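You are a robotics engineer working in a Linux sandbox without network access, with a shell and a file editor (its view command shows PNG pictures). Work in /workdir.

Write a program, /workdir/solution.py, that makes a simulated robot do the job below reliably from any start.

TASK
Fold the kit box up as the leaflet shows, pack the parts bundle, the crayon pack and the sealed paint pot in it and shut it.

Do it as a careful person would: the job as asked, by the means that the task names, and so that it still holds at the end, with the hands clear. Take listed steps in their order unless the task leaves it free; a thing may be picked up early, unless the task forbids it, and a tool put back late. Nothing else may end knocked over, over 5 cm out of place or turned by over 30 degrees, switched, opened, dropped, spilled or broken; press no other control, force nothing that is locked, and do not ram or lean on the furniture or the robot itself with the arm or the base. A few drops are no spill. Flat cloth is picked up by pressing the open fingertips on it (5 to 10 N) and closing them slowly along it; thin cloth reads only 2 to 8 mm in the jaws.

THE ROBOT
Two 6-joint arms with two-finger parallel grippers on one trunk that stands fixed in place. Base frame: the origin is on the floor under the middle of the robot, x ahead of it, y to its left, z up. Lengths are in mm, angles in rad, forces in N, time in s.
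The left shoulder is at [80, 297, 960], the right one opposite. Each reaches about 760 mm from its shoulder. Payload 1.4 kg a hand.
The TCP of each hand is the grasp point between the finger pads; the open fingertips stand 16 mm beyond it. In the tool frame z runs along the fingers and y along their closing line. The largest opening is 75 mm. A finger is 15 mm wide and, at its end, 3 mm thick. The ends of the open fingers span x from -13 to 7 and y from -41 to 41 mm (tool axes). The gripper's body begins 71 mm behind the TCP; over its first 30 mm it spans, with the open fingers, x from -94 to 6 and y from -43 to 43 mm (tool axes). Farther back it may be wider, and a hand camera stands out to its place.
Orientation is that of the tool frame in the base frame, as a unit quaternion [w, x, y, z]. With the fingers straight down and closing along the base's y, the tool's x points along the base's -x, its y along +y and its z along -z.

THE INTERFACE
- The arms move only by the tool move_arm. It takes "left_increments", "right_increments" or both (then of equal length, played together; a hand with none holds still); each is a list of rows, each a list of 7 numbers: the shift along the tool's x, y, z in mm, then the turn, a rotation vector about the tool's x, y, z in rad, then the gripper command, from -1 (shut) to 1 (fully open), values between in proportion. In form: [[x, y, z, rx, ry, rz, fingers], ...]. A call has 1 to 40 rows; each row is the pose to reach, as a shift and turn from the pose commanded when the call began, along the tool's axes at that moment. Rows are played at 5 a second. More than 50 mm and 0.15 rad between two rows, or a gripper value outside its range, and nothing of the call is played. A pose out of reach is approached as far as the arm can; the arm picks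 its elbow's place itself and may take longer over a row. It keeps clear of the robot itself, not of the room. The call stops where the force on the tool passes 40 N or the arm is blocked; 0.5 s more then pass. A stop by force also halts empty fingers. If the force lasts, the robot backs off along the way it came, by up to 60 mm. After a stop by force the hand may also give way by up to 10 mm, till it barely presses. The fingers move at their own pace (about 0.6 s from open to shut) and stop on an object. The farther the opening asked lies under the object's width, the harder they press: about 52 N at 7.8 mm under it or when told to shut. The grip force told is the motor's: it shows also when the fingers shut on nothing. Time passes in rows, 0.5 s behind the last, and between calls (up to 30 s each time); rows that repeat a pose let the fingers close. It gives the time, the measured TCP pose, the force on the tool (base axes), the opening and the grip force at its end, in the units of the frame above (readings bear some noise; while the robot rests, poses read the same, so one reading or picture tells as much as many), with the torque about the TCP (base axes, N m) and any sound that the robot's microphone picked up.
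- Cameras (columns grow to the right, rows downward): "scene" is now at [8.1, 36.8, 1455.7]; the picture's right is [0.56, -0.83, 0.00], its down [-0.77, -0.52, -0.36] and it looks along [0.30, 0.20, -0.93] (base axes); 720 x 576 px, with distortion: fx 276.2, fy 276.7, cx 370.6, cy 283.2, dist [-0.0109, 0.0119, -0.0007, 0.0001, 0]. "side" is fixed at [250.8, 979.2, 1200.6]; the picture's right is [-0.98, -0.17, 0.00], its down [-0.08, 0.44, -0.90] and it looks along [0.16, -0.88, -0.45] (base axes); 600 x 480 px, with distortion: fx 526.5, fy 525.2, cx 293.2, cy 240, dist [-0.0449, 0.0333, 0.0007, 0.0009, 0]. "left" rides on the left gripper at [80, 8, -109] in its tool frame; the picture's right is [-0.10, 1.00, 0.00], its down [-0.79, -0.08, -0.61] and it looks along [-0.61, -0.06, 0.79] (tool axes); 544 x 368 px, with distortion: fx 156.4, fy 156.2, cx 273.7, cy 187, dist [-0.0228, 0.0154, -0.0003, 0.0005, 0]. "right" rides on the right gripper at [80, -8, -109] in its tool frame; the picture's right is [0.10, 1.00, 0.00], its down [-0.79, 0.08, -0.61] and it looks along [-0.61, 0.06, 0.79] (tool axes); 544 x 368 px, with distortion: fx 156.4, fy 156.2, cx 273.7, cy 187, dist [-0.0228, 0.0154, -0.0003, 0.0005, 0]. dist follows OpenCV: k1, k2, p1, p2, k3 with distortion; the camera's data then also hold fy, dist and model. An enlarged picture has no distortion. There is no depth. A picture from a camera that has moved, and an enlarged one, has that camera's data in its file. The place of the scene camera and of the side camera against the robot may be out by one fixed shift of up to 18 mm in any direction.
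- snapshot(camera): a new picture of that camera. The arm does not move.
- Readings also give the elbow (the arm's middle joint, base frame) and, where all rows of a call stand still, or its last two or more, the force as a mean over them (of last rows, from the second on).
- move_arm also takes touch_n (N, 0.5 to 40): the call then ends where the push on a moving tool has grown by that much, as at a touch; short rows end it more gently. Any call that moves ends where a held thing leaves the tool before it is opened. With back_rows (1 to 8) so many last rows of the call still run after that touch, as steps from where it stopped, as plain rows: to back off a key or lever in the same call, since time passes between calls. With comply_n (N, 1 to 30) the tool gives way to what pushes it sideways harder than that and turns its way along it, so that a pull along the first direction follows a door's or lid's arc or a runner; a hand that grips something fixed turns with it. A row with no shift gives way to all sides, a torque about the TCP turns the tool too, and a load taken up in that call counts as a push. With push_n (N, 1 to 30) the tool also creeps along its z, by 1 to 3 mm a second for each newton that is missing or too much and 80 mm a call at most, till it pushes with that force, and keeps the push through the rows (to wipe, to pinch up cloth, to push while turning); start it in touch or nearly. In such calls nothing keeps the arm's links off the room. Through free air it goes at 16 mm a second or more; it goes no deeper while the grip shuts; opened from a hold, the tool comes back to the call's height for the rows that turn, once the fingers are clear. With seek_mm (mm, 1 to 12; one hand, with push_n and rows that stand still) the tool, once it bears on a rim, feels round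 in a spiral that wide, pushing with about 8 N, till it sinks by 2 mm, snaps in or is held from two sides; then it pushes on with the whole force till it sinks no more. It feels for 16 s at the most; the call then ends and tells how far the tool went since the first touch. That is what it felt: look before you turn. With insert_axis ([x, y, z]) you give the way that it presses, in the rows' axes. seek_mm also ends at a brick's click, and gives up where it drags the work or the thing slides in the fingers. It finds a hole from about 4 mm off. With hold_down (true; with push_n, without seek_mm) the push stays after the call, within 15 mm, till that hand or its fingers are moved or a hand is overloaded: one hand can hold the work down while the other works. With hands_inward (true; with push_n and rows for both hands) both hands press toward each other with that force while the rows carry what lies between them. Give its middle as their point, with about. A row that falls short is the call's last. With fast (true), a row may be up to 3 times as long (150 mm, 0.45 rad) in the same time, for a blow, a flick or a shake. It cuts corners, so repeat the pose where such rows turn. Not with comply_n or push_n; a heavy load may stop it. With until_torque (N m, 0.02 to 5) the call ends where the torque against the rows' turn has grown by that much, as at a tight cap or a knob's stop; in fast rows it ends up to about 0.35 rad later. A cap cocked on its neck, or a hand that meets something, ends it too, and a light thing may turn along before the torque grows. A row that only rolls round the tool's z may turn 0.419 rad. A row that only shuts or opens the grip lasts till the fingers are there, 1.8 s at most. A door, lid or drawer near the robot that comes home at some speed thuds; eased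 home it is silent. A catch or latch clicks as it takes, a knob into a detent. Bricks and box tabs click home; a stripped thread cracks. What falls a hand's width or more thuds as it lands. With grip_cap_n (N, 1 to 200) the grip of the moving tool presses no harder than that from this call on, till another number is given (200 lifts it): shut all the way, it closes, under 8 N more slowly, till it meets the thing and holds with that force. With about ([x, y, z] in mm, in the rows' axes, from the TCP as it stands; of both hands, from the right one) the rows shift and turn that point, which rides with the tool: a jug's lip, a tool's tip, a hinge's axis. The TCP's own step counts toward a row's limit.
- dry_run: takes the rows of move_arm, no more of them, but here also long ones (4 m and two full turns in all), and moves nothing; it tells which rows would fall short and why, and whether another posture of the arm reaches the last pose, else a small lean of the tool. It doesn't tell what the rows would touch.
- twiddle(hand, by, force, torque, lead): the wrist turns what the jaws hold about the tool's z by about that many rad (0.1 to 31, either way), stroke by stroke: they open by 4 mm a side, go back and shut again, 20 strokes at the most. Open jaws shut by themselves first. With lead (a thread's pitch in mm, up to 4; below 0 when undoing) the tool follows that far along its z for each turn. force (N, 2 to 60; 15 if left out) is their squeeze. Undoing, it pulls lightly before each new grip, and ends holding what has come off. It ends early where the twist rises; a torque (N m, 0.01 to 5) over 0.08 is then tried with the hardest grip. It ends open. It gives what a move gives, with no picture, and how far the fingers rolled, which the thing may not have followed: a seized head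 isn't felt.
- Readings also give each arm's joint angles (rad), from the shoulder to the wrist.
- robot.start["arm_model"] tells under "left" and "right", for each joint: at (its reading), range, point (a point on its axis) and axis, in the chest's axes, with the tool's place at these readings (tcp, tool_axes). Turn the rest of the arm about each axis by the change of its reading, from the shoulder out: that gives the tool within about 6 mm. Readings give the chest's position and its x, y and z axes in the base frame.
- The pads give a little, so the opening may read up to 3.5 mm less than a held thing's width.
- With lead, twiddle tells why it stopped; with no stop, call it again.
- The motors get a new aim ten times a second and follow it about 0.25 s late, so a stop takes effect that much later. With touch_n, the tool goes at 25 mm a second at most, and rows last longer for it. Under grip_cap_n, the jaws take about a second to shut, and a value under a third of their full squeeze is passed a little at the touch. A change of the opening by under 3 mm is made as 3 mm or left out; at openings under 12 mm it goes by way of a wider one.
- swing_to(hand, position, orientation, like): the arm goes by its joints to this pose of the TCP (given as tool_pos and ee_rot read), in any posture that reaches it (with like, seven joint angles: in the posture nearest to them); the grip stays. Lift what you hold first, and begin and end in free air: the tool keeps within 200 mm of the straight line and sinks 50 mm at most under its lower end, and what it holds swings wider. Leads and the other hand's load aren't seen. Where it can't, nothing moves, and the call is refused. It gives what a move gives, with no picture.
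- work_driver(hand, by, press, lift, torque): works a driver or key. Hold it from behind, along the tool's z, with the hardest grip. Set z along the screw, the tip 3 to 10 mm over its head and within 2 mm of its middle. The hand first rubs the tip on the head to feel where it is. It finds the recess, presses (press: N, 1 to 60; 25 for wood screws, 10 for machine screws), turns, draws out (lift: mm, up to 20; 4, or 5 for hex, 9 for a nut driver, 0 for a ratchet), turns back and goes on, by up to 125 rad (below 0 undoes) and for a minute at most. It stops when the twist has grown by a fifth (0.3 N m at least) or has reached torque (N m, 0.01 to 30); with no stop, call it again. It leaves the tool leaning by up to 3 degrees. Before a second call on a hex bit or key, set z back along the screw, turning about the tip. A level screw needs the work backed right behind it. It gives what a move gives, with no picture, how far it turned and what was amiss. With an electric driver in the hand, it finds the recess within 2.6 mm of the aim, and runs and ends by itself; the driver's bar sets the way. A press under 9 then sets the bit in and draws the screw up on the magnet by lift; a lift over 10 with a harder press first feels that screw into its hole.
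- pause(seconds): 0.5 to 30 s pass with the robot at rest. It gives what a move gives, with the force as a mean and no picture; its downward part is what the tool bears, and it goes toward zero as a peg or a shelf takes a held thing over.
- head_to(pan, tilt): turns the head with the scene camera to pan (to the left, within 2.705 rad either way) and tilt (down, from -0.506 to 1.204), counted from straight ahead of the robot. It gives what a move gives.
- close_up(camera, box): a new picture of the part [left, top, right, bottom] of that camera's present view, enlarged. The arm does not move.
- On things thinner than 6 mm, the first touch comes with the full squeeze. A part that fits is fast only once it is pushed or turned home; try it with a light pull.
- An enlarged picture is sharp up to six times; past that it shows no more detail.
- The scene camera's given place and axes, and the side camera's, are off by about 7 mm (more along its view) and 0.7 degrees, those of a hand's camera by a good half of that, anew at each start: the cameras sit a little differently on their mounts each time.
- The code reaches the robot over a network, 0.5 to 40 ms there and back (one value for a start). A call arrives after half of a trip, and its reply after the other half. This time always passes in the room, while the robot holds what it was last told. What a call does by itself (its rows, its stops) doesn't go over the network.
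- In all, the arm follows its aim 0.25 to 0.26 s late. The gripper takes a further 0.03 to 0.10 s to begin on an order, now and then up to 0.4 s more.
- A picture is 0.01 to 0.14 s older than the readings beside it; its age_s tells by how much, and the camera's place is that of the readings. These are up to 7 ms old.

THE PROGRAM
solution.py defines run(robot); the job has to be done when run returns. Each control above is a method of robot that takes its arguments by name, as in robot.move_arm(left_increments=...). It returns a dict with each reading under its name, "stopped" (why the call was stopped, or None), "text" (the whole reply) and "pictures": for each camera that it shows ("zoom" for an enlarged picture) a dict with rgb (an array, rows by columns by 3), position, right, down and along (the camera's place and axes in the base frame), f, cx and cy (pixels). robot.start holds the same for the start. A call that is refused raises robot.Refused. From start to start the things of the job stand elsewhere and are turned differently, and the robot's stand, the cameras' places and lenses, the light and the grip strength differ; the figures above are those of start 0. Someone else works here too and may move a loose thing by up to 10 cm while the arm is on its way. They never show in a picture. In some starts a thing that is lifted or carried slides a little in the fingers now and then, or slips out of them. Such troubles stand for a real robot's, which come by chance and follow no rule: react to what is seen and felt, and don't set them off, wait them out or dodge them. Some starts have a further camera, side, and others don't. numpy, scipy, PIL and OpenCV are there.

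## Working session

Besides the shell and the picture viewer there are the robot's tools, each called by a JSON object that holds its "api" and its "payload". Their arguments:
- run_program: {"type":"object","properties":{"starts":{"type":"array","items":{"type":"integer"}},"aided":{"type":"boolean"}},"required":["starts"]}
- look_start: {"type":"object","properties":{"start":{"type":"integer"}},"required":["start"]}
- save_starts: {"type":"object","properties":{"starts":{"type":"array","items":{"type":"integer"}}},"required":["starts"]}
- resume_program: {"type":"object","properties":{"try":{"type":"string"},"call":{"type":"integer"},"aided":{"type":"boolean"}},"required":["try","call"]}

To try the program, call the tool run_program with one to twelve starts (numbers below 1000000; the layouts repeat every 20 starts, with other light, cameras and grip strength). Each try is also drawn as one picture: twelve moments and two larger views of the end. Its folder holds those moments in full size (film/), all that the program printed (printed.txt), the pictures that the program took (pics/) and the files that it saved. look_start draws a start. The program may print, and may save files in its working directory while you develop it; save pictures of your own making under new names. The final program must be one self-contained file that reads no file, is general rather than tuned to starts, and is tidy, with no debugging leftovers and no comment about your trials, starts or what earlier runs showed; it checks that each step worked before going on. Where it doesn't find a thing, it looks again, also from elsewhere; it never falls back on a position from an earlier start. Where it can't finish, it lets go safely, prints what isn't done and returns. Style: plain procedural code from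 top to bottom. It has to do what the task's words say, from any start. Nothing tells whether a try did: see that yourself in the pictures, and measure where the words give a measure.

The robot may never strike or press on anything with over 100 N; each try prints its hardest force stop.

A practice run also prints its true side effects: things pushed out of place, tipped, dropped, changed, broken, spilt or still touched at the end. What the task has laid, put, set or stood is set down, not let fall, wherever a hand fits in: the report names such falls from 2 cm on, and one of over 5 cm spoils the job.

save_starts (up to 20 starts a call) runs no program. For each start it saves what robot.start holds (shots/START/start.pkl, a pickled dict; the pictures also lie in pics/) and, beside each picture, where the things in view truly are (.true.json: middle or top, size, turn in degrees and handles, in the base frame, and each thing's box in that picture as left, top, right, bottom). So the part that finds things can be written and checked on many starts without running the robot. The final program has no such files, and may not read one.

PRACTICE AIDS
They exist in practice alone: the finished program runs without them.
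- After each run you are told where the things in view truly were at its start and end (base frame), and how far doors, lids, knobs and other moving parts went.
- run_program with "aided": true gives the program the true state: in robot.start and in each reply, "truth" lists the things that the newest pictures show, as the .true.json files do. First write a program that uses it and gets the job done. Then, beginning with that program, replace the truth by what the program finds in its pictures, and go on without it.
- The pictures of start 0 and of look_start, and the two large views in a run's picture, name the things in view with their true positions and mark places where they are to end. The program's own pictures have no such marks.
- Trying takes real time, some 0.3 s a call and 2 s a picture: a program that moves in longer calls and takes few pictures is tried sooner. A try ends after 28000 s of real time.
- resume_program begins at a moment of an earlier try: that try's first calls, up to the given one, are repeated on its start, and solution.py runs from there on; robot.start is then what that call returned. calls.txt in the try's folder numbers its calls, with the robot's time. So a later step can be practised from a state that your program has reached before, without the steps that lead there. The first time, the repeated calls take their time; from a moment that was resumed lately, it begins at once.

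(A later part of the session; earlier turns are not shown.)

View /workdir/pics/m.png

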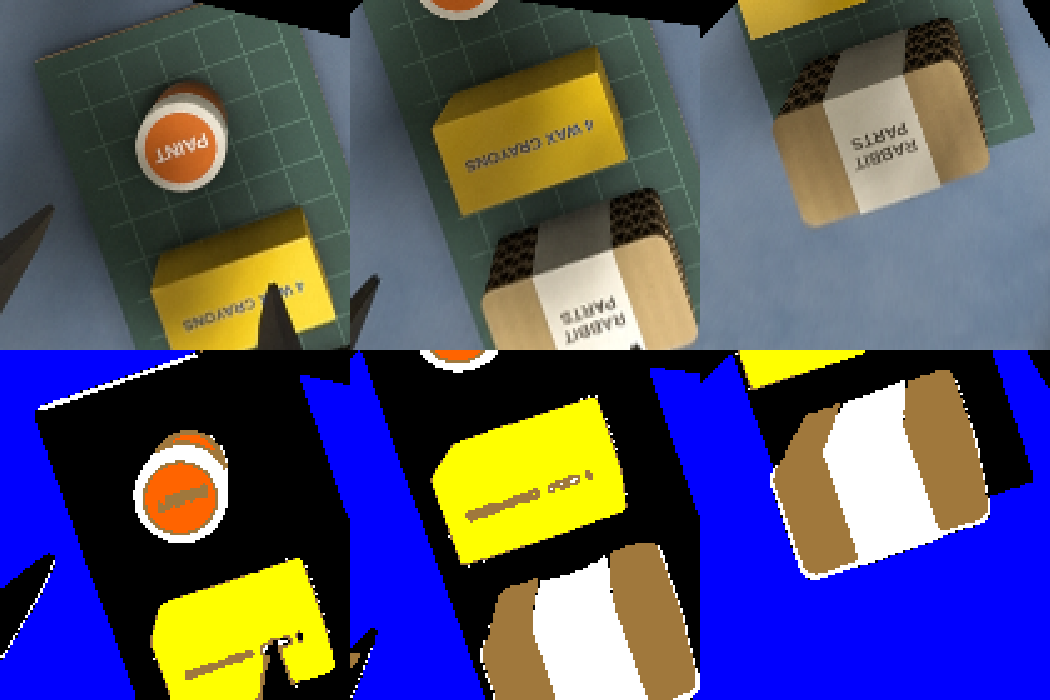

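```bash
cd /workdir && wc -l *.py && cat core.py
```

```text
   16 an1.py
   18 an2.py
    9 an3.py
   25 an4.py
   21 an5.py
   13 an6.py
  258 core.py
   58 dev.py
   54 exp.py
   22 geo.py
  303 job.py
  125 lib.py
   11 mont.py
   12 outl.py
  131 pack.py
   12 r1.py
    7 reach.py
  256 see.py
   15 solution.py
    7 t1.py
   18 t2.py
   25 t3.py
   31 t4.py
   19 t5.py
   22 t6.py
   28 t7.py
   31 t8.py
   14 t9.py
   11 tabulate.py
   14 top.py
   16 top2.py
   79 vis.py
 1681 total
import re

import numpy as np
import cv2
from scipy.ndimage import map_coordinates
from scipy.optimize import least_squares, minimize
from scipy.spatial.transform import Rotation

HANDS = ("left", "right")
X, Y, Z = np.eye(3)

# The arm: lengths in mm, joint limits, and how its soft joints behave.
SIGN = {"left": -1, "right": 1}
BASE = {"left": np.array([60.0, 300, 960]), "right": np.array([60.0, -300, 960])}
LOW = np.array([-2.583, -1.536, 0.035, -1.536, 0.035, -2.059])
HIGH = np.array([3.019, 2.059, 3.054, 1.536, 3.107, 2.059])
UPPER, FORE, BEND, WRIST, TCP_X, TCP_Z = 264.0, 252.25, 0.2402, 74.0, 44.1, 166.4
STIFF = np.array([80.0, 80, 80, 10, 10, 10])
TIP = np.array([0.0, 0, 16])

S = {}


class Stuck(Exception):
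    """A step could not be done."""


def unit(v):
    return np.asarray(v, float) / np.linalg.norm(v)


def rot(v):
    return Rotation.from_rotvec(v).as_matrix()


def rotvec(R):
    return Rotation.from_matrix(R).as_rotvec()


def heading(deg):
    return np.array([np.cos(np.radians(deg)), np.sin(np.radians(deg)), 0])


def axes(camera, lean=0.0, toward=0.0):
    """Tool axes: fingers down, camera on the side `camera`, the hand leaning toward `toward` (degrees)."""
    x = heading(camera)
    return rot(np.radians(lean) * heading(toward + 90)) @ np.column_stack([x, np.cross(-Z, x), -Z])


def chain(hand, q):
    """TCP, tool axes, and a point and the axis of each joint."""
    s = SIGN[hand]
    out = heading(np.degrees(s * q[0]))
    side = np.cross(Z, out)
    pitch = q[1] + q[2] + q[3]
    upper, fore, wrist, x0 = (np.sin(a) * out + np.cos(a) * Z
                              for a in (q[1], q[1] + q[2] - BEND, pitch, pitch + np.pi / 2))
    points = BASE[hand] + np.cumsum([0 * Z, 20 * out, UPPER * upper, FORE * fore, WRIST * wrist, 0 * Z], axis=0)
    z = np.sin(q[4]) * wrist + s * np.cos(q[4]) * side
    x = np.cos(q[5]) * x0 + s * np.sin(q[5]) * np.cross(z, x0)
    R = np.column_stack([x, np.cross(z, x), z])
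    return points[4] + TCP_X * x + TCP_Z * z, R, points, np.array([s * Z, side, side, side, s * x0, s * z])


def solve(hand, p, R):
    """Joint angles for a pose, and the room left to the nearest limit (below 0: out of reach)."""
    s = SIGN[hand]
    x, z = R[:, 0], R[:, 2]
    w = p - TCP_X * x - TCP_Z * z - BASE[hand]
    swing = np.arctan2(w[1], w[0])
    out = heading(np.degrees(swing))
    pitch = np.arctan2(z @ out, z[2]) % (2 * np.pi)
    yaw = np.arcsin(np.clip(z[1] * out[0] - z[0] * out[1], -1, 1))
    x0 = np.cos(pitch) * out - np.sin(pitch) * Z
    roll = np.arctan2(x @ np.cross(z, x0), x @ x0)
    a, b = w @ out - 20 - WRIST * np.sin(pitch), w[2] - WRIST * np.cos(pitch)
    span = np.hypot(a, b)
    elbow = np.arccos(np.clip((span ** 2 - UPPER ** 2 - FORE ** 2) / (2 * UPPER * FORE), -1, 0.98))
    shoulder = np.arctan2(a, b) - np.arctan2(FORE * np.sin(elbow), UPPER + FORE * np.cos(elbow))
    q = np.array([s * swing, shoulder, elbow + BEND, pitch - shoulder - elbow - BEND, np.pi / 2 - s * yaw, s * roll])
    motor = q - S["offset"][hand]
    return q, min((motor - LOW).min(), (HIGH - motor).min(), (UPPER + FORE - 8 - span) / 100)


def drag(q):
    """How far each joint trails its aim, and how far it sags."""
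    out = np.clip(q[1], 0, 0.95)
    return (np.radians([0.26, 0.55 + 0.65 * out, 0.55, 0.65, 0.46, 0.4]),
            np.radians([0, 0.45 * out ** 2, 0.13, 0, 0, 0]))


def read_joints(hand):
    return np.delete(S["reply"][hand + "_joint angles"], 2)


def true_joints(hand):
    return read_joints(hand) + S["offset"][hand]


def to_base(p, R):
    RB, tB = S["box"]
    return tB + RB @ p, RB @ R


def to_box(p, R):
    RB, tB = S["box"]
    return RB.T @ (p - tB), RB.T @ R


def where(hand, point=TIP):
    """Where a point of the tool is, in the box's frame."""
    p, R = to_box(*chain(hand, true_joints(hand))[:2])
    return p + R @ point - S["nudge"][hand]


def anchor(hand):
    """Give the arm an absolute aim at the place where it is, so that later steps are known exactly."""
    q = np.clip(read_joints(hand), LOW + 0.02, HIGH - 0.02)
    p, R = chain(hand, q)[:2]
    S["reply"] = S["robot"].swing_to(hand=hand, position=p.tolist(),
                                     orientation=np.roll(Rotation.from_matrix(R).as_quat(), 1).tolist())
    S["aim"][hand] = q
    S["goal"][hand] = q + S["offset"][hand]
    S["load"][hand] = np.zeros(6)
    S["lead"][hand] = np.zeros(6)


def bridged(hand, rows):
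    """The rows, with more put in between where a step would be too long."""
    last, result = S["aim"][hand], []
    for aim, opening in rows:
        (p0, R0), (p1, R1) = chain(hand, last)[:2], chain(hand, aim)[:2]
        parts = int(max(np.linalg.norm(p1 - p0) / 42, np.linalg.norm(rotvec(R0.T @ R1)) / 0.135)) + 1
        result += [(last + (aim - last) * k / parts, opening) for k in range(1, parts + 1)]
        last = aim
    return result


def send(aims, **options):
    """Play lists of (motor angles, opening), one list for each hand that moves."""
    S["let go"] = False
    while any(aims.values()):
        aims = {hand: bridged(hand, rows) for hand, rows in aims.items() if rows}
        count, call = min(40, max(map(len, aims.values()))), {}
        for hand, rows in aims.items():
            rows = (rows + rows[-1:] * count)[:count]
            p0, R0 = chain(hand, S["aim"][hand])[:2]
            call[hand + "_increments"] = []
            for q, opening in rows:
                p, R = chain(hand, q)[:2]
                call[hand + "_increments"].append([*(R0.T @ (p - p0)).tolist(), *rotvec(R0.T @ R).tolist(),
                                                   float(np.clip(opening / 37.5 - 1, -1, 1))])
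            S["aim"][hand], S["opening"][hand] = rows[-1]
        reply = S["reply"] = S["robot"].move_arm(**call, **options)
        if "sound" in reply["text"] or "click" in reply["text"]: print("   SOUND", [l for l in reply["text"].split("\n") if "sound" in l or "click" in l], [k for k in reply if "sound" in k])
        stopped, short = reply["stopped"], [hand for hand in aims if hand + " hand out of reach" in reply["text"]]
        if stopped or short:
            print("   !", stopped, [l for l in reply["text"].split("\n") if "out of reach" in l])
            meant = {key: dict(S[key]) for key in ("goal", "load", "lead")}
            for hand in (aims if stopped else short):
                anchor(hand)
            if short or "left the tool" not in stopped:
                raise Stuck(stopped or "out of reach")
            S.update(meant, **{"let go": True})
            count = min([count] + [int(row) for row in re.findall(r"row (\d+)", stopped)])
            aims = {hand: rows + rows[-1:] for hand, rows in aims.items()}
        aims = {hand: rows[count:] for hand, rows in aims.items()}


def motor_rows(hand, goals):
    """Motor aims for (true angles, torques, opening): each joint is led by its drag and by its load."""
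    rows = []
    for q, load, opening in goals:
        band, sag = drag(q)
        S["lead"][hand] = np.clip(S["lead"][hand] + 6 * (q - S["goal"][hand]), -band, band)
        S["goal"][hand], S["load"][hand] = q, load
        aim = np.clip(q - S["offset"][hand] + S["lead"][hand] - sag + load / STIFF, LOW + 0.01, HIGH - 0.01)
        aim[2] = max(aim[2], BEND + 0.15)
        rows.append((aim, opening))
    return rows


def pose_joints(hand, p, R, point=TIP):
    return solve(hand, *to_base(np.asarray(p, float) + S["nudge"][hand] - R @ point, R))


def step(p, R=None, opening=None, point=TIP, push=(0, 0, 0), pace=25.0, wait=0):
    """One leg of a path: that point of the tool goes straight to p (box frame), pushing with `push` N."""
    return dict(p=np.asarray(p, float), R=R, opening=opening, point=np.asarray(point, float),
                push=np.asarray(push, float), pace=pace, wait=wait)


def path_goals(hand, legs):
    goals = []
    q, load0, opening0 = S["goal"][hand], S["load"][hand], S["opening"][hand]
    for leg in legs:
        p0, R0 = to_box(*chain(hand, q)[:2])
        p0 = p0 + R0 @ leg["point"] - S["nudge"][hand]
        R1 = R0 if leg["R"] is None else leg["R"]
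        opening = opening0 if leg["opening"] is None else leg["opening"]
        q1, room = pose_joints(hand, leg["p"], R1, leg["point"])
        if room < -0.03:
            raise Stuck(f"the {hand} hand can't reach {leg['p'].round()} {q1.round(2)}")
        tcp, R, points, spins = chain(hand, q1)
        load = np.cross(spins, tcp + R @ leg["point"] - points) @ (S["box"][0] @ leg["push"]) / 1000
        bent = chain(hand, q1 + load / STIFF)
        load /= max(1, np.linalg.norm(bent[0] - tcp) / 122, np.linalg.norm(rotvec(R.T @ bent[1])) / 0.39)
        turn = rotvec(R0.T @ R1)
        span = max(np.linalg.norm(leg["p"] - p0), 200 * np.linalg.norm(turn), 100 * np.abs((load - load0) / STIFF).max())
        count = max(1, int(np.ceil(span / leg["pace"])))
        for k in range(1, count + 1):
            s = k / count
            q = pose_joints(hand, p0 + (leg["p"] - p0) * s, R0 @ rot(turn * s), leg["point"])[0]
            goals.append((q, load0 + (load - load0) * s, opening))
        goals += goals[-1:] * leg["wait"]
        load0, opening0 = load, opening
    return goals


def follow(hand, *legs, **options):
    return send({hand: motor_rows(hand, path_goals(hand, legs))}, **options)


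def move(hand, p, R=None, opening=None, point=TIP, push=(0, 0, 0), pace=25.0, wait=0, **options):
    return follow(hand, step(p, R, opening, point, push, pace, wait), **options)


def swing(hand, q, opening=None):
    """Go to these true joint angles, joint by joint."""
    q0 = S["goal"][hand]
    opening = S["opening"][hand] if opening is None else opening
    count = int(np.abs((q - q0) * [1.6, 1.4, 1.2, 1, 1, 1]).max() / 0.12) + 1
    return send({hand: motor_rows(hand, [(q0 + (q - q0) * k / count, np.zeros(6), opening)
                                         for k in range(1, count + 1)])})


def settle(hand, within=0.8):
    """In free air: lead each joint on until the tool is where it was sent."""
    for _ in range(3):
        miss = S["goal"][hand] - true_joints(hand)
        (p0, R0), (p1, R1) = chain(hand, S["goal"][hand])[:2], chain(hand, true_joints(hand))[:2]
        if np.linalg.norm(p1 - p0) < within and np.linalg.norm(rotvec(R0.T @ R1)) < within / 120:
            break
        band, sag = drag(S["goal"][hand])
        lag = S["aim"][hand] + sag - read_joints(hand)
        lead = np.where(miss * lag > 0, np.maximum(np.abs(lag), 0.8 * band), 0.9 * band) * np.sign(miss)
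        lead = np.where(np.abs(miss) < 0.0013, 0.5 * lag, lead)
        S["lead"][hand] = np.clip(lead, -1.6 * band, 1.6 * band)
        aim = np.clip(S["goal"][hand] - S["offset"][hand] + S["lead"][hand] - sag, LOW + 0.01, HIGH - 0.01)
        send({hand: [(aim, S["opening"][hand])] * 2})


def wake(robot):
    S.update(robot=robot, reply=robot.start, aim={}, goal={}, load={}, lead={}, eye={},
             offset={hand: np.zeros(6) for hand in HANDS}, nudge={hand: np.zeros(3) for hand in HANDS},
             opening={hand: 75.0 for hand in HANDS}, box=(np.eye(3), np.zeros(3)))
    for hand in HANDS:
        anchor(hand)
```

```bash
cd /workdir && cat see.py dev.py
```

```text
from core import *

# The kit box in its own frame (u across, v toward the lid), measured flat: each panel's parent, a point
# of its hinge, the heading in which it lies from that hinge, and its outline.
CARD = 2.7


def mirrored(outline):
    return [(-u, v) for u, v in outline[::-1]]


def both(outline):
    return outline + mirrored(outline)


PANELS = {
    "base": (None, (0, 0), 0, both([(94.3, -81.5), (94.3, 81.5)])),
    "front wall": ("base", (0, -81.5), -90, both([(95.4, -118.7), (95.4, -87), (94.3, -81.5)])),
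    "wall top": ("front wall", (0, -118.7), -90, both([(91, -125.4), (91.4, -118.7)])),
    "inner wall": ("wall top", (0, -125.4), -90,
                   both([(34.3, -160), (36, -162.8), (67.9, -162.8), (69.3, -160), (88.5, -160), (91, -125.4)])),
    "back wall": ("base", (0, 81.5), 90, both([(94.3, 81.5), (94.3, 118.5)])),
    "lid": ("back wall", (0, 118.5), 90, both([(90.3, 118.5), (90.3, 271.8)])),
    "flap": ("lid", (0, 271.8), 90, both([(84.8, 271.8), (73.4, 301.4)])),
}
for name, parent, (u, v), lies, outline in (
        ("side", "base", (94, 0), 0, [(94, -79), (131.2, -79), (131.2, 79), (94, 79)]),
        ("front ear", "side", (113, -78.1), -90, [(97.4, -78.1), (97.4, -125.2), (119, -125.2), (129.4, -105.4), (129.4, -78.1)]),
        ("back ear", "side", (113, 78.1), 90, [(129.4, 78.1), (129.4, 103.1), (119, 123), (97.7, 123), (97.7, 78.1)]),
        ("wing", "lid", (89.4, 195), 0,
         [(89.4, 125.3), (99, 128.9), (109.5, 140.3), (118.9, 157.5), (118.9, 254.5), (89.4, 266.1)])):
    PANELS["right " + name] = (parent.replace("side", "right side"), (u, v), lies, outline)
    PANELS["left " + name] = (parent.replace("side", "left side"), (-u, v), 180 - lies, mirrored(outline))


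def tray_pose(tilt, rise=0):
    """Rotation and shift of the tray, tipped back by `tilt`, with the back wall rising by `rise` from the lid (degrees)."""
    R, wall = rot(-np.radians(tilt) * X), rot(-np.radians(rise) * X)
    return R, [0, 118.5, CARD / 2] - 37 * wall @ Y - R @ [0, 81.5, CARD / 2]


def panel_pose(name, angles):
    """Rotation and shift that take a panel from the flat blank to where these hinge angles (degrees) put it."""
    parent, (u, v), lies, _ = PANELS[name]
    if parent is None:
        return tray_pose(angles.get("tilt", 0), max(0, angles.get("tilt", 0) - max(0, angles.get("back wall", 0))))
    R0, t0 = panel_pose(parent, angles)
    R, hinge = rot(np.radians(angles.get(name, 0)) * heading(lies - 90)), np.array([u, v, CARD / 2])
    return R0 @ R, t0 + R0 @ (hinge - R @ hinge)


def project(cam, points):
    d = np.asarray(points, float) - cam["position"]
    depth = np.maximum(d @ cam["along"], 1.0)
    x, y = d @ cam["right"] / depth, d @ cam["down"] / depth
    k1, k2, p1, p2, k3 = cam.get("dist", np.zeros(5))
    r2 = np.minimum(x * x + y * y, 6.0)
    k = 1 + r2 * (k1 + r2 * (k2 + r2 * k3))
    x, y = x * k + 2 * p1 * x * y + p2 * (r2 + 2 * x * x), y * k + 2 * p2 * x * y + p1 * (r2 + 2 * y * y)
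    return np.stack([cam["cx"] + cam["f"] * x, cam["cy"] + cam.get("fy", cam["f"]) * y], axis=-1)


def carried(cam, R, t):
    """The camera's data after the rigid motion x -> R x + t."""
    return dict(cam, position=R @ cam["position"] + t, **{k: R @ cam[k] for k in ("right", "down", "along")})


def hand_picture(hand, box=None):
    """A picture of the hand's camera, with the camera's data in the tool's frame."""
    robot = S["robot"]
    cam = robot.close_up(camera=hand, box=box)["pictures"]["zoom"] if box else robot.snapshot(camera=hand)["pictures"][hand]
    p, R = chain(hand, read_joints(hand))[:2]
    cam = carried(cam, R.T, -R.T @ p)
    return dict(cam, position=S["eye"].get(hand, cam["position"]))


def in_box_frame(hand, cam):
    p, R = to_box(*chain(hand, true_joints(hand))[:2])
    return carried(cam, R, p)


def find_eye(hand):
    """Place the hand's camera against the fingers, from the open fingertips seen over the card."""
    cam = hand_picture(hand, [194, 122, 354, 230])
    half = S["reply"][hand + "_width"] / 2 + 0.85
    tips, seen = np.array([[5, -half, 16], [5, half, 16]]), []
    along, across = np.meshgrid(np.arange(-18, 16, 0.125), np.arange(-16, 16, 0.125), indexing="ij")
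    for tip in tips:
        at = project(cam, tip)
        up = unit(at - project(cam, tip + [0, np.sign(tip[1]) * 1.5, -15])) * cam["f"] / 145
        side = np.array([-up[1], up[0]])
        grid = at + along[..., None] * up + across[..., None] * side
        patch = map_coordinates(cam["rgb"][..., 0].astype(np.float32), [grid[..., 1], grid[..., 0]], order=1)
        patch = cv2.GaussianBlur(patch, (0, 0), 1.5)
        dark = (patch < np.percentile(patch, [3, 70]).mean()).astype(np.uint8)
        count, labels = cv2.connectedComponents(cv2.morphologyEx(dark, cv2.MORPH_OPEN, np.ones((9, 9))))
        finger = labels == 1 + np.argmax(np.bincount(labels[:16].ravel(), minlength=count + 1)[1:])
        top = np.nonzero(finger.any(axis=1))[0].max(initial=12)
        middle = np.nonzero(finger[top - 10:top - 4])[1].mean()
        seen.append(at + along[top, 0] * up + (middle * 0.125 - 16) * side)
    fit = least_squares(lambda d: (project(cam, tips - d) - seen).ravel(), np.zeros(3))
    if np.abs(fit.fun).max() * 145 / cam["f"] < 1.2 and np.abs(fit.x).max() < 16:
        S["eye"][hand] = cam["position"] + fit.x
    return fit.x


def silhouette(cam, angles):
    """Points on the box's outline as this camera sees it: their panels, flat places and edge directions."""
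    mask = np.zeros(cam["rgb"].shape[:2], np.uint8)
    names, places, ways = [], [], []
    for name, (_, _, _, outline) in PANELS.items():
        R, t = panel_pose(name, angles)
        face = CARD if (R.T @ (cam["position"] - t))[2] > 0 else 0.0
        corners = np.array([(u, v, face) for u, v in outline])
        ring = []
        for a, b in zip(corners, np.roll(corners, -1, axis=0)):
            length = np.linalg.norm(b - a)
            ring += list(np.linspace(a, b, int(length / 20) + 2))
            for s in np.linspace(3, length - 3, int(length / 6)) if length > 12 else []:
                names.append(name), places.append(a + (b - a) * s / length), ways.append((b - a) / length)
        cv2.fillPoly(mask, [np.clip(project(cam, np.array(ring) @ R.T + t), -4000, 4000).round().astype(np.int32)], 1)
    names, places, ways = np.array(names), np.array(places), np.array(ways)
    points = folded(names, places, angles)
    at = project(cam, points)
    way = project(cam, folded(names, places + ways, angles)) - at
    normal = way[:, ::-1] * [1, -1] / np.maximum(np.linalg.norm(way, axis=1, keepdims=True), 1e-6)
    reach = 2 + 3 * cam["f"] / np.linalg.norm(points - cam["position"], axis=1, keepdims=True)
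    ahead, behind = (map_coordinates(mask, (at + s * reach * normal).T[::-1], order=0, cval=1) for s in (1, -1))
    keep = (ahead != behind) & ((points - cam["position"]) @ cam["along"] > 30)
    return names[keep], places[keep], (ways * np.where(ahead, -1, 1)[:, None])[keep]


def folded(names, places, angles):
    points = np.empty_like(places)
    for name in set(names):
        R, t = panel_pose(name, angles)
        points[names == name] = places[names == name] @ R.T + t
    return points


def fit_box(cam, angles, free=(), tilt=0.004, reaches=(24, 12, 6, 3, 2)):
    """Fit the box's outline to the edges of the card in a picture.

    Gives the box's turn and shift, its hinge angles, and how many outline points lie on an edge."""
    picture = cv2.GaussianBlur(cam["rgb"].astype(np.float32), (0, 0), 0.7)
    brown = picture[..., 0] - picture[..., 2]
    x = np.zeros(6 + len(free))
    spread = np.array([40, 40, 150 * tilt, tilt, tilt, 0.2] + [0.3] * len(free))

    def state(x):
        R = rot(x[3:6])
        return carried(cam, R.T, -R.T @ x[:3]), {**angles, **{n: angles.get(n, 0) + np.degrees(a) for n, a in zip(free, x[6:])}}

    def pixels(x, places):
        view, now = state(x)
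        return project(view, folded(names, places, now))

    for reach in reaches:
        view, now = state(x)
        names, places, ways = silhouette(view, now)
        if len(names) < 8:
            return rot(x[3:6]), x[:3], now, 0
        at = pixels(x, places)
        way = pixels(x, places + ways) - at
        normal = way[:, ::-1] * [1, -1] / np.linalg.norm(way, axis=1, keepdims=True)
        scale = cam["f"] / ((folded(names, places, now) - view["position"]) @ view["along"])
        half = max(3, int(reach * np.median(scale)))
        steps = np.arange(-half - 2, half + 2.1, 0.5)
        profile = map_coordinates(brown, (at[:, None] + normal[:, None] * steps[:, None]).T[::-1], order=1, cval=np.nan).T
        drop, steps = np.nan_to_num(profile[:, :-4] - profile[:, 4:]), steps[2:-2]
        best = np.clip(np.argmax(drop * (1 - 0.3 * np.abs(steps) / half), axis=1), 1, len(steps) - 2)
        before, peak, after = (drop[np.arange(len(best)), best + k] for k in (-1, 0, 1))
        fine = np.clip(0.25 * (before - after) / np.minimum(before - 2 * peak + after, -1e-6), -0.5, 0.5)
        edge = at + normal * (steps[best] + fine)[:, None]
        for _ in range(4):
            at = pixels(x, places)
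            miss = ((edge - at) * normal).sum(axis=1)
            slope = np.array([((pixels(x + d, places) - at) * normal).sum(axis=1) * 1e4 for d in np.eye(len(x)) * 1e-4]).T
            weight = (peak > 22) / (1 + (miss / (scale * max(0.6, reach / 3))) ** 2) ** 2 / max(1.0, reach / 3) ** 2
            stiff = np.diag(spread ** -2.0)
            x = x + np.linalg.solve(slope.T @ (slope * weight[:, None]) + stiff, slope.T @ (weight * miss) - stiff @ x)
    good = (peak > 22) & (np.abs(miss) < np.maximum(scale, 0.8))
    S["seen"] = {name: int(good[names == name].sum()) for name in PANELS}
    return rot(x[3:6]), x[:3], state(x)[1], int(good.sum())


def shift_box(R, t):
    RB, tB = S["box"]
    S["box"] = (RB @ rot(Z * rotvec(R)[2]), tB + RB @ (t * [1, 1, 0]))


def look(hand, free=()):
    """Bring the box's place, and these hinge angles, up to date from the hand's camera."""
    cam = S["cam"] = in_box_frame(hand, hand_picture(hand))
    R, t, angles, count = fit_box(cam, S["angle"], free)
    S["fit"] = (R, t, angles)
    if count >= 25:
        shift_box(R, t)
        S["angle"] = angles
    return count


def fit_arms(looks, box):
    """The joints' offsets and the box's place that explain where the cameras saw the tools."""
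    def misses(x):
        RB, rows = rot(Z * x[3]) @ box[0], []
        for hand, q, p, R in looks:
            p1, R1 = chain(hand, q + x[4:].reshape(2, 6)[HANDS.index(hand)])[:2]
            rows += [p1 - box[1] - x[:3] - RB @ p, 150 * rotvec(R1 @ (RB @ R).T)]
        return np.concatenate(rows + [x[:4] / [10, 10, 3, 0.03], x[4:] / np.tile([0.025, 0.03, 0.03, 0.04, 0.04, 0.06], 2)])

    fit = least_squares(misses, np.zeros(16), loss="soft_l1", f_scale=2.0)
    S["box"] = (rot(Z * fit.x[3]) @ box[0], box[1] + fit.x[:3])
    for hand, offset in zip(HANDS, fit.x[4:].reshape(2, 6)):
        S["goal"][hand] = S["goal"][hand] + offset - S["offset"][hand]
        S["offset"][hand] = offset
    return fit.fun[:-16].reshape(-1, 6)


def toward_shoulder(hand, p):
    """Heading (degrees) and distance from a point of the box's frame to the arm's base."""
    d = to_box(BASE[hand], np.eye(3))[0] - p
    return np.degrees(np.arctan2(d[1], d[0])), np.hypot(d[0], d[1])


def park(hand):
    swing(hand, np.array([-0.8 if hand == "left" else -0.5, 0, 1.7, 1.3, 1.57, 0]))


def calibrate():
    """Both hands look at the flat blank from several postures."""
    box, looks = S["box"], []
    views = {"right": (((0, 0, 45), 0, 0, 0), ((-40, 40, 50), -50, 10, 60), ((0, -40, 45), 50, 10, -60)),
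             "left": (((0, 0, 45), 0, 0, 0), ((-50, -20, 45), 60, 22, 150), ((40, -30, 45), -60, 22, -90),
                      ((0, 30, 50), -10, 25, 0))}
    park("left")
    for hand in ("right", "left"):
        for k, (p, turn, lean, way) in enumerate(views[hand]):
            back, far = toward_shoulder(hand, p)
            R = rot(np.radians(lean) * heading(back + way + 90)) @ axes(back + turn, np.clip((far - 420) / 4, 0, 45), back)
            if k == 0:
                swing(hand, pose_joints(hand, np.add(p, [0, 0, 60]), R)[0], 75)
            move(hand, p, R, 75, wait=1)
            if hand not in S["eye"]:
                print("eye", hand, find_eye(hand))
            cam = hand_picture(hand)
            Rb, tb, _, count = fit_box(in_box_frame(hand, cam), {}, tilt=0.05, reaches=(32, 20, 12, 6, 3, 2))
            if count >= 50:
                tcp, tool = to_box(*chain(hand, true_joints(hand))[:2])
                looks.append((hand, read_joints(hand), Rb.T @ (tcp - tb), Rb.T @ tool))
                misses = fit_arms(looks, box)
            print("  look", hand, count, tb, np.degrees(rotvec(Rb)))
        move(hand, np.add(p, [0, 0, 50]), R)
        if hand == "right":
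            park(hand)
    print("cal", misses.std().round(2), S["box"][1] - box[1], np.degrees(S["offset"]["left"]), np.degrees(S["offset"]["right"]))
import pickle,sys,glob
from see import *
T=CARD
np.set_printoptions(precision=1,suppress=True,linewidth=170)
def truth(r=None): return {t['name'].replace('kit box ',''):t for t in (r or S['reply']).get('truth',[])}
SH={'left side':'LS','right side':'RS','left front ear':'LFE','right front ear':'RFE','front wall':'FW','wall top':'WT','inner wall':'IW','left back ear':'LBE','right back ear':'RBE','back wall':'BW','lid':'LID','left lid wing':'LW','right lid wing':'RW','lid flap':'FL','flap':'FL','left wing':'LW','right wing':'RW'}
def angles():
    t=truth(); b=t.get('kit box')
    la=S.setdefault('la',{}); ch=[k for k in SH if k in t and abs(t[k]['now']-la.get(k,0))>1.5]
    la.update({k:t[k]['now'] for k in ch})
    s=' '.join(f"{SH[k]}={t[k]['now']:.0f}" for k in ch)
    if b:
        k=(b['centre'],b['yaw'],b['tilt'])
        if k!=S.get('lastb'): s+=" box %d,%d,%d %d t%s"%(*k[0],k[1],k[2])
        S['lastb']=k
    return s
class Count:
    def __init__(s,robot,n=0): s.robot=robot; s.n=n; s.start=robot.start; s.Refused=robot.Refused
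    def __getattr__(s,k):
        f=getattr(s.robot,k)
        def g(**kw):
            s.n+=1; return f(**kw)
        return g
def keep(name='state'):
    S['n']=S['robot'].n; print('KEEP',name,'call',S['n']); pickle.dump({k:v for k,v in S.items() if k not in('robot',)},open(name+'.pkl','wb'))
def restore(robot,f):
    a,b=f.split('/'); S.update(pickle.load(open(glob.glob(f'/workdir/runs/{a}_*/{b}.pkl')[0],'rb'))); S['robot']=Count(robot,S['n'])
def say(h,tag='',point=TIP):
    r=S['reply']; R=to_box(*chain(h,true_joints(h))[:2])[1]
    print(tag,h[0],where(h,point),'lean',np.degrees(np.arcsin(-R[:2,2])).round(0),'F',(S['box'][0].T@r[h+'_wrist_force']).round(0),'w%.1f g%.0f'%(r[h+'_width'],r[h+'_grip_force']),angles(),*[l for l in r['text'].split('\n') if any(w in l for w in ('sound','hear','click','thud','crack'))])
def pic(p=(0,0,20),half=110,cam='side'):
    c=S['cams'][cam]; u,v=project(c,to_base(np.array(p,float),np.eye(3))[0]); H,W=c['rgb'].shape[:2]
    hv=half*H/W; u=np.clip(u,half,W-half); v=np.clip(v,hv,H-hv)
    return S['robot'].close_up(camera=cam,box=[int(u-half),int(v-hv),int(u+half),int(v+hv)])['pictures']['zoom']
def rest(): S['reply']=S['robot'].pause(seconds=0.5)
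def begin(robot):
    wake(Count(robot)); S['angle']={}; S['cams']=robot.start['pictures']
    b=truth(robot.start)['kit box']; S['box']=(rot([0,0,np.radians(b['yaw'])]),np.array([*b['centre'][:2],740.]))
def tbox(t=None):
    "true box pose, from the pivots and middles of the parts"
    t=t or truth(); b=t['kit box']; return rot([0,0,np.radians(b['yaw'])]),np.array([*b['centre'][:2],740.])
def retruth(old=None):
    R1,t1=tbox(); R0,t0=S.get('tb') or old
    RB,tB=S['box']; S['box']=(R1@R0.T@RB,tB+t1-t0); S['tb']=(R1,t1)

def overlay(name=None):
    cam=S['cam']; R,t,ang=S['fit']; view=carried(cam,R.T,-R.T@t); k=2
    im=cv2.resize(cam['rgb'][...,::-1].copy(),None,fx=k,fy=k)
    n,p,w=silhouette(view,ang)
    for q in project(view,folded(n,p,ang)): cv2.circle(im,tuple(((q+.5)*k*16-8).astype(int).tolist()),16,(0,255,0),-1,cv2.LINE_AA,4)
    S['ov']=S.get('ov',0)+1; cv2.imwrite(f"ov{S['ov']:02d}.png",im)
def tlook(h,free=(),ov=False):
    tr=truth(); full={k.replace('lid wing','wing').replace('lid flap','flap'):v['now'] for k,v in tr.items() if 'now' in v}
    S.setdefault('ta',{}).update(full); prior=dict(S['angle']); S['angle']=dict(S['ta'],tilt=prior.get('tilt',0)); box=S['box']
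    n=look(h,free); R,t,ang=S['fit']
    pickle.dump(dict(cam=S['cam'],prior=prior,free=free,true=dict(S['ta']),fit=(R,t),box=box,hand=h,tb=tr.get('kit box')),open(f"look{S['robot'].n:03d}.pkl",'wb'))
    print('  look',n,t,'%.1f'%np.degrees(rotvec(R)[2]),' '.join(f'{SH[k]}={ang[k]:.0f}' for k in free))
    if ov: overlay()
```

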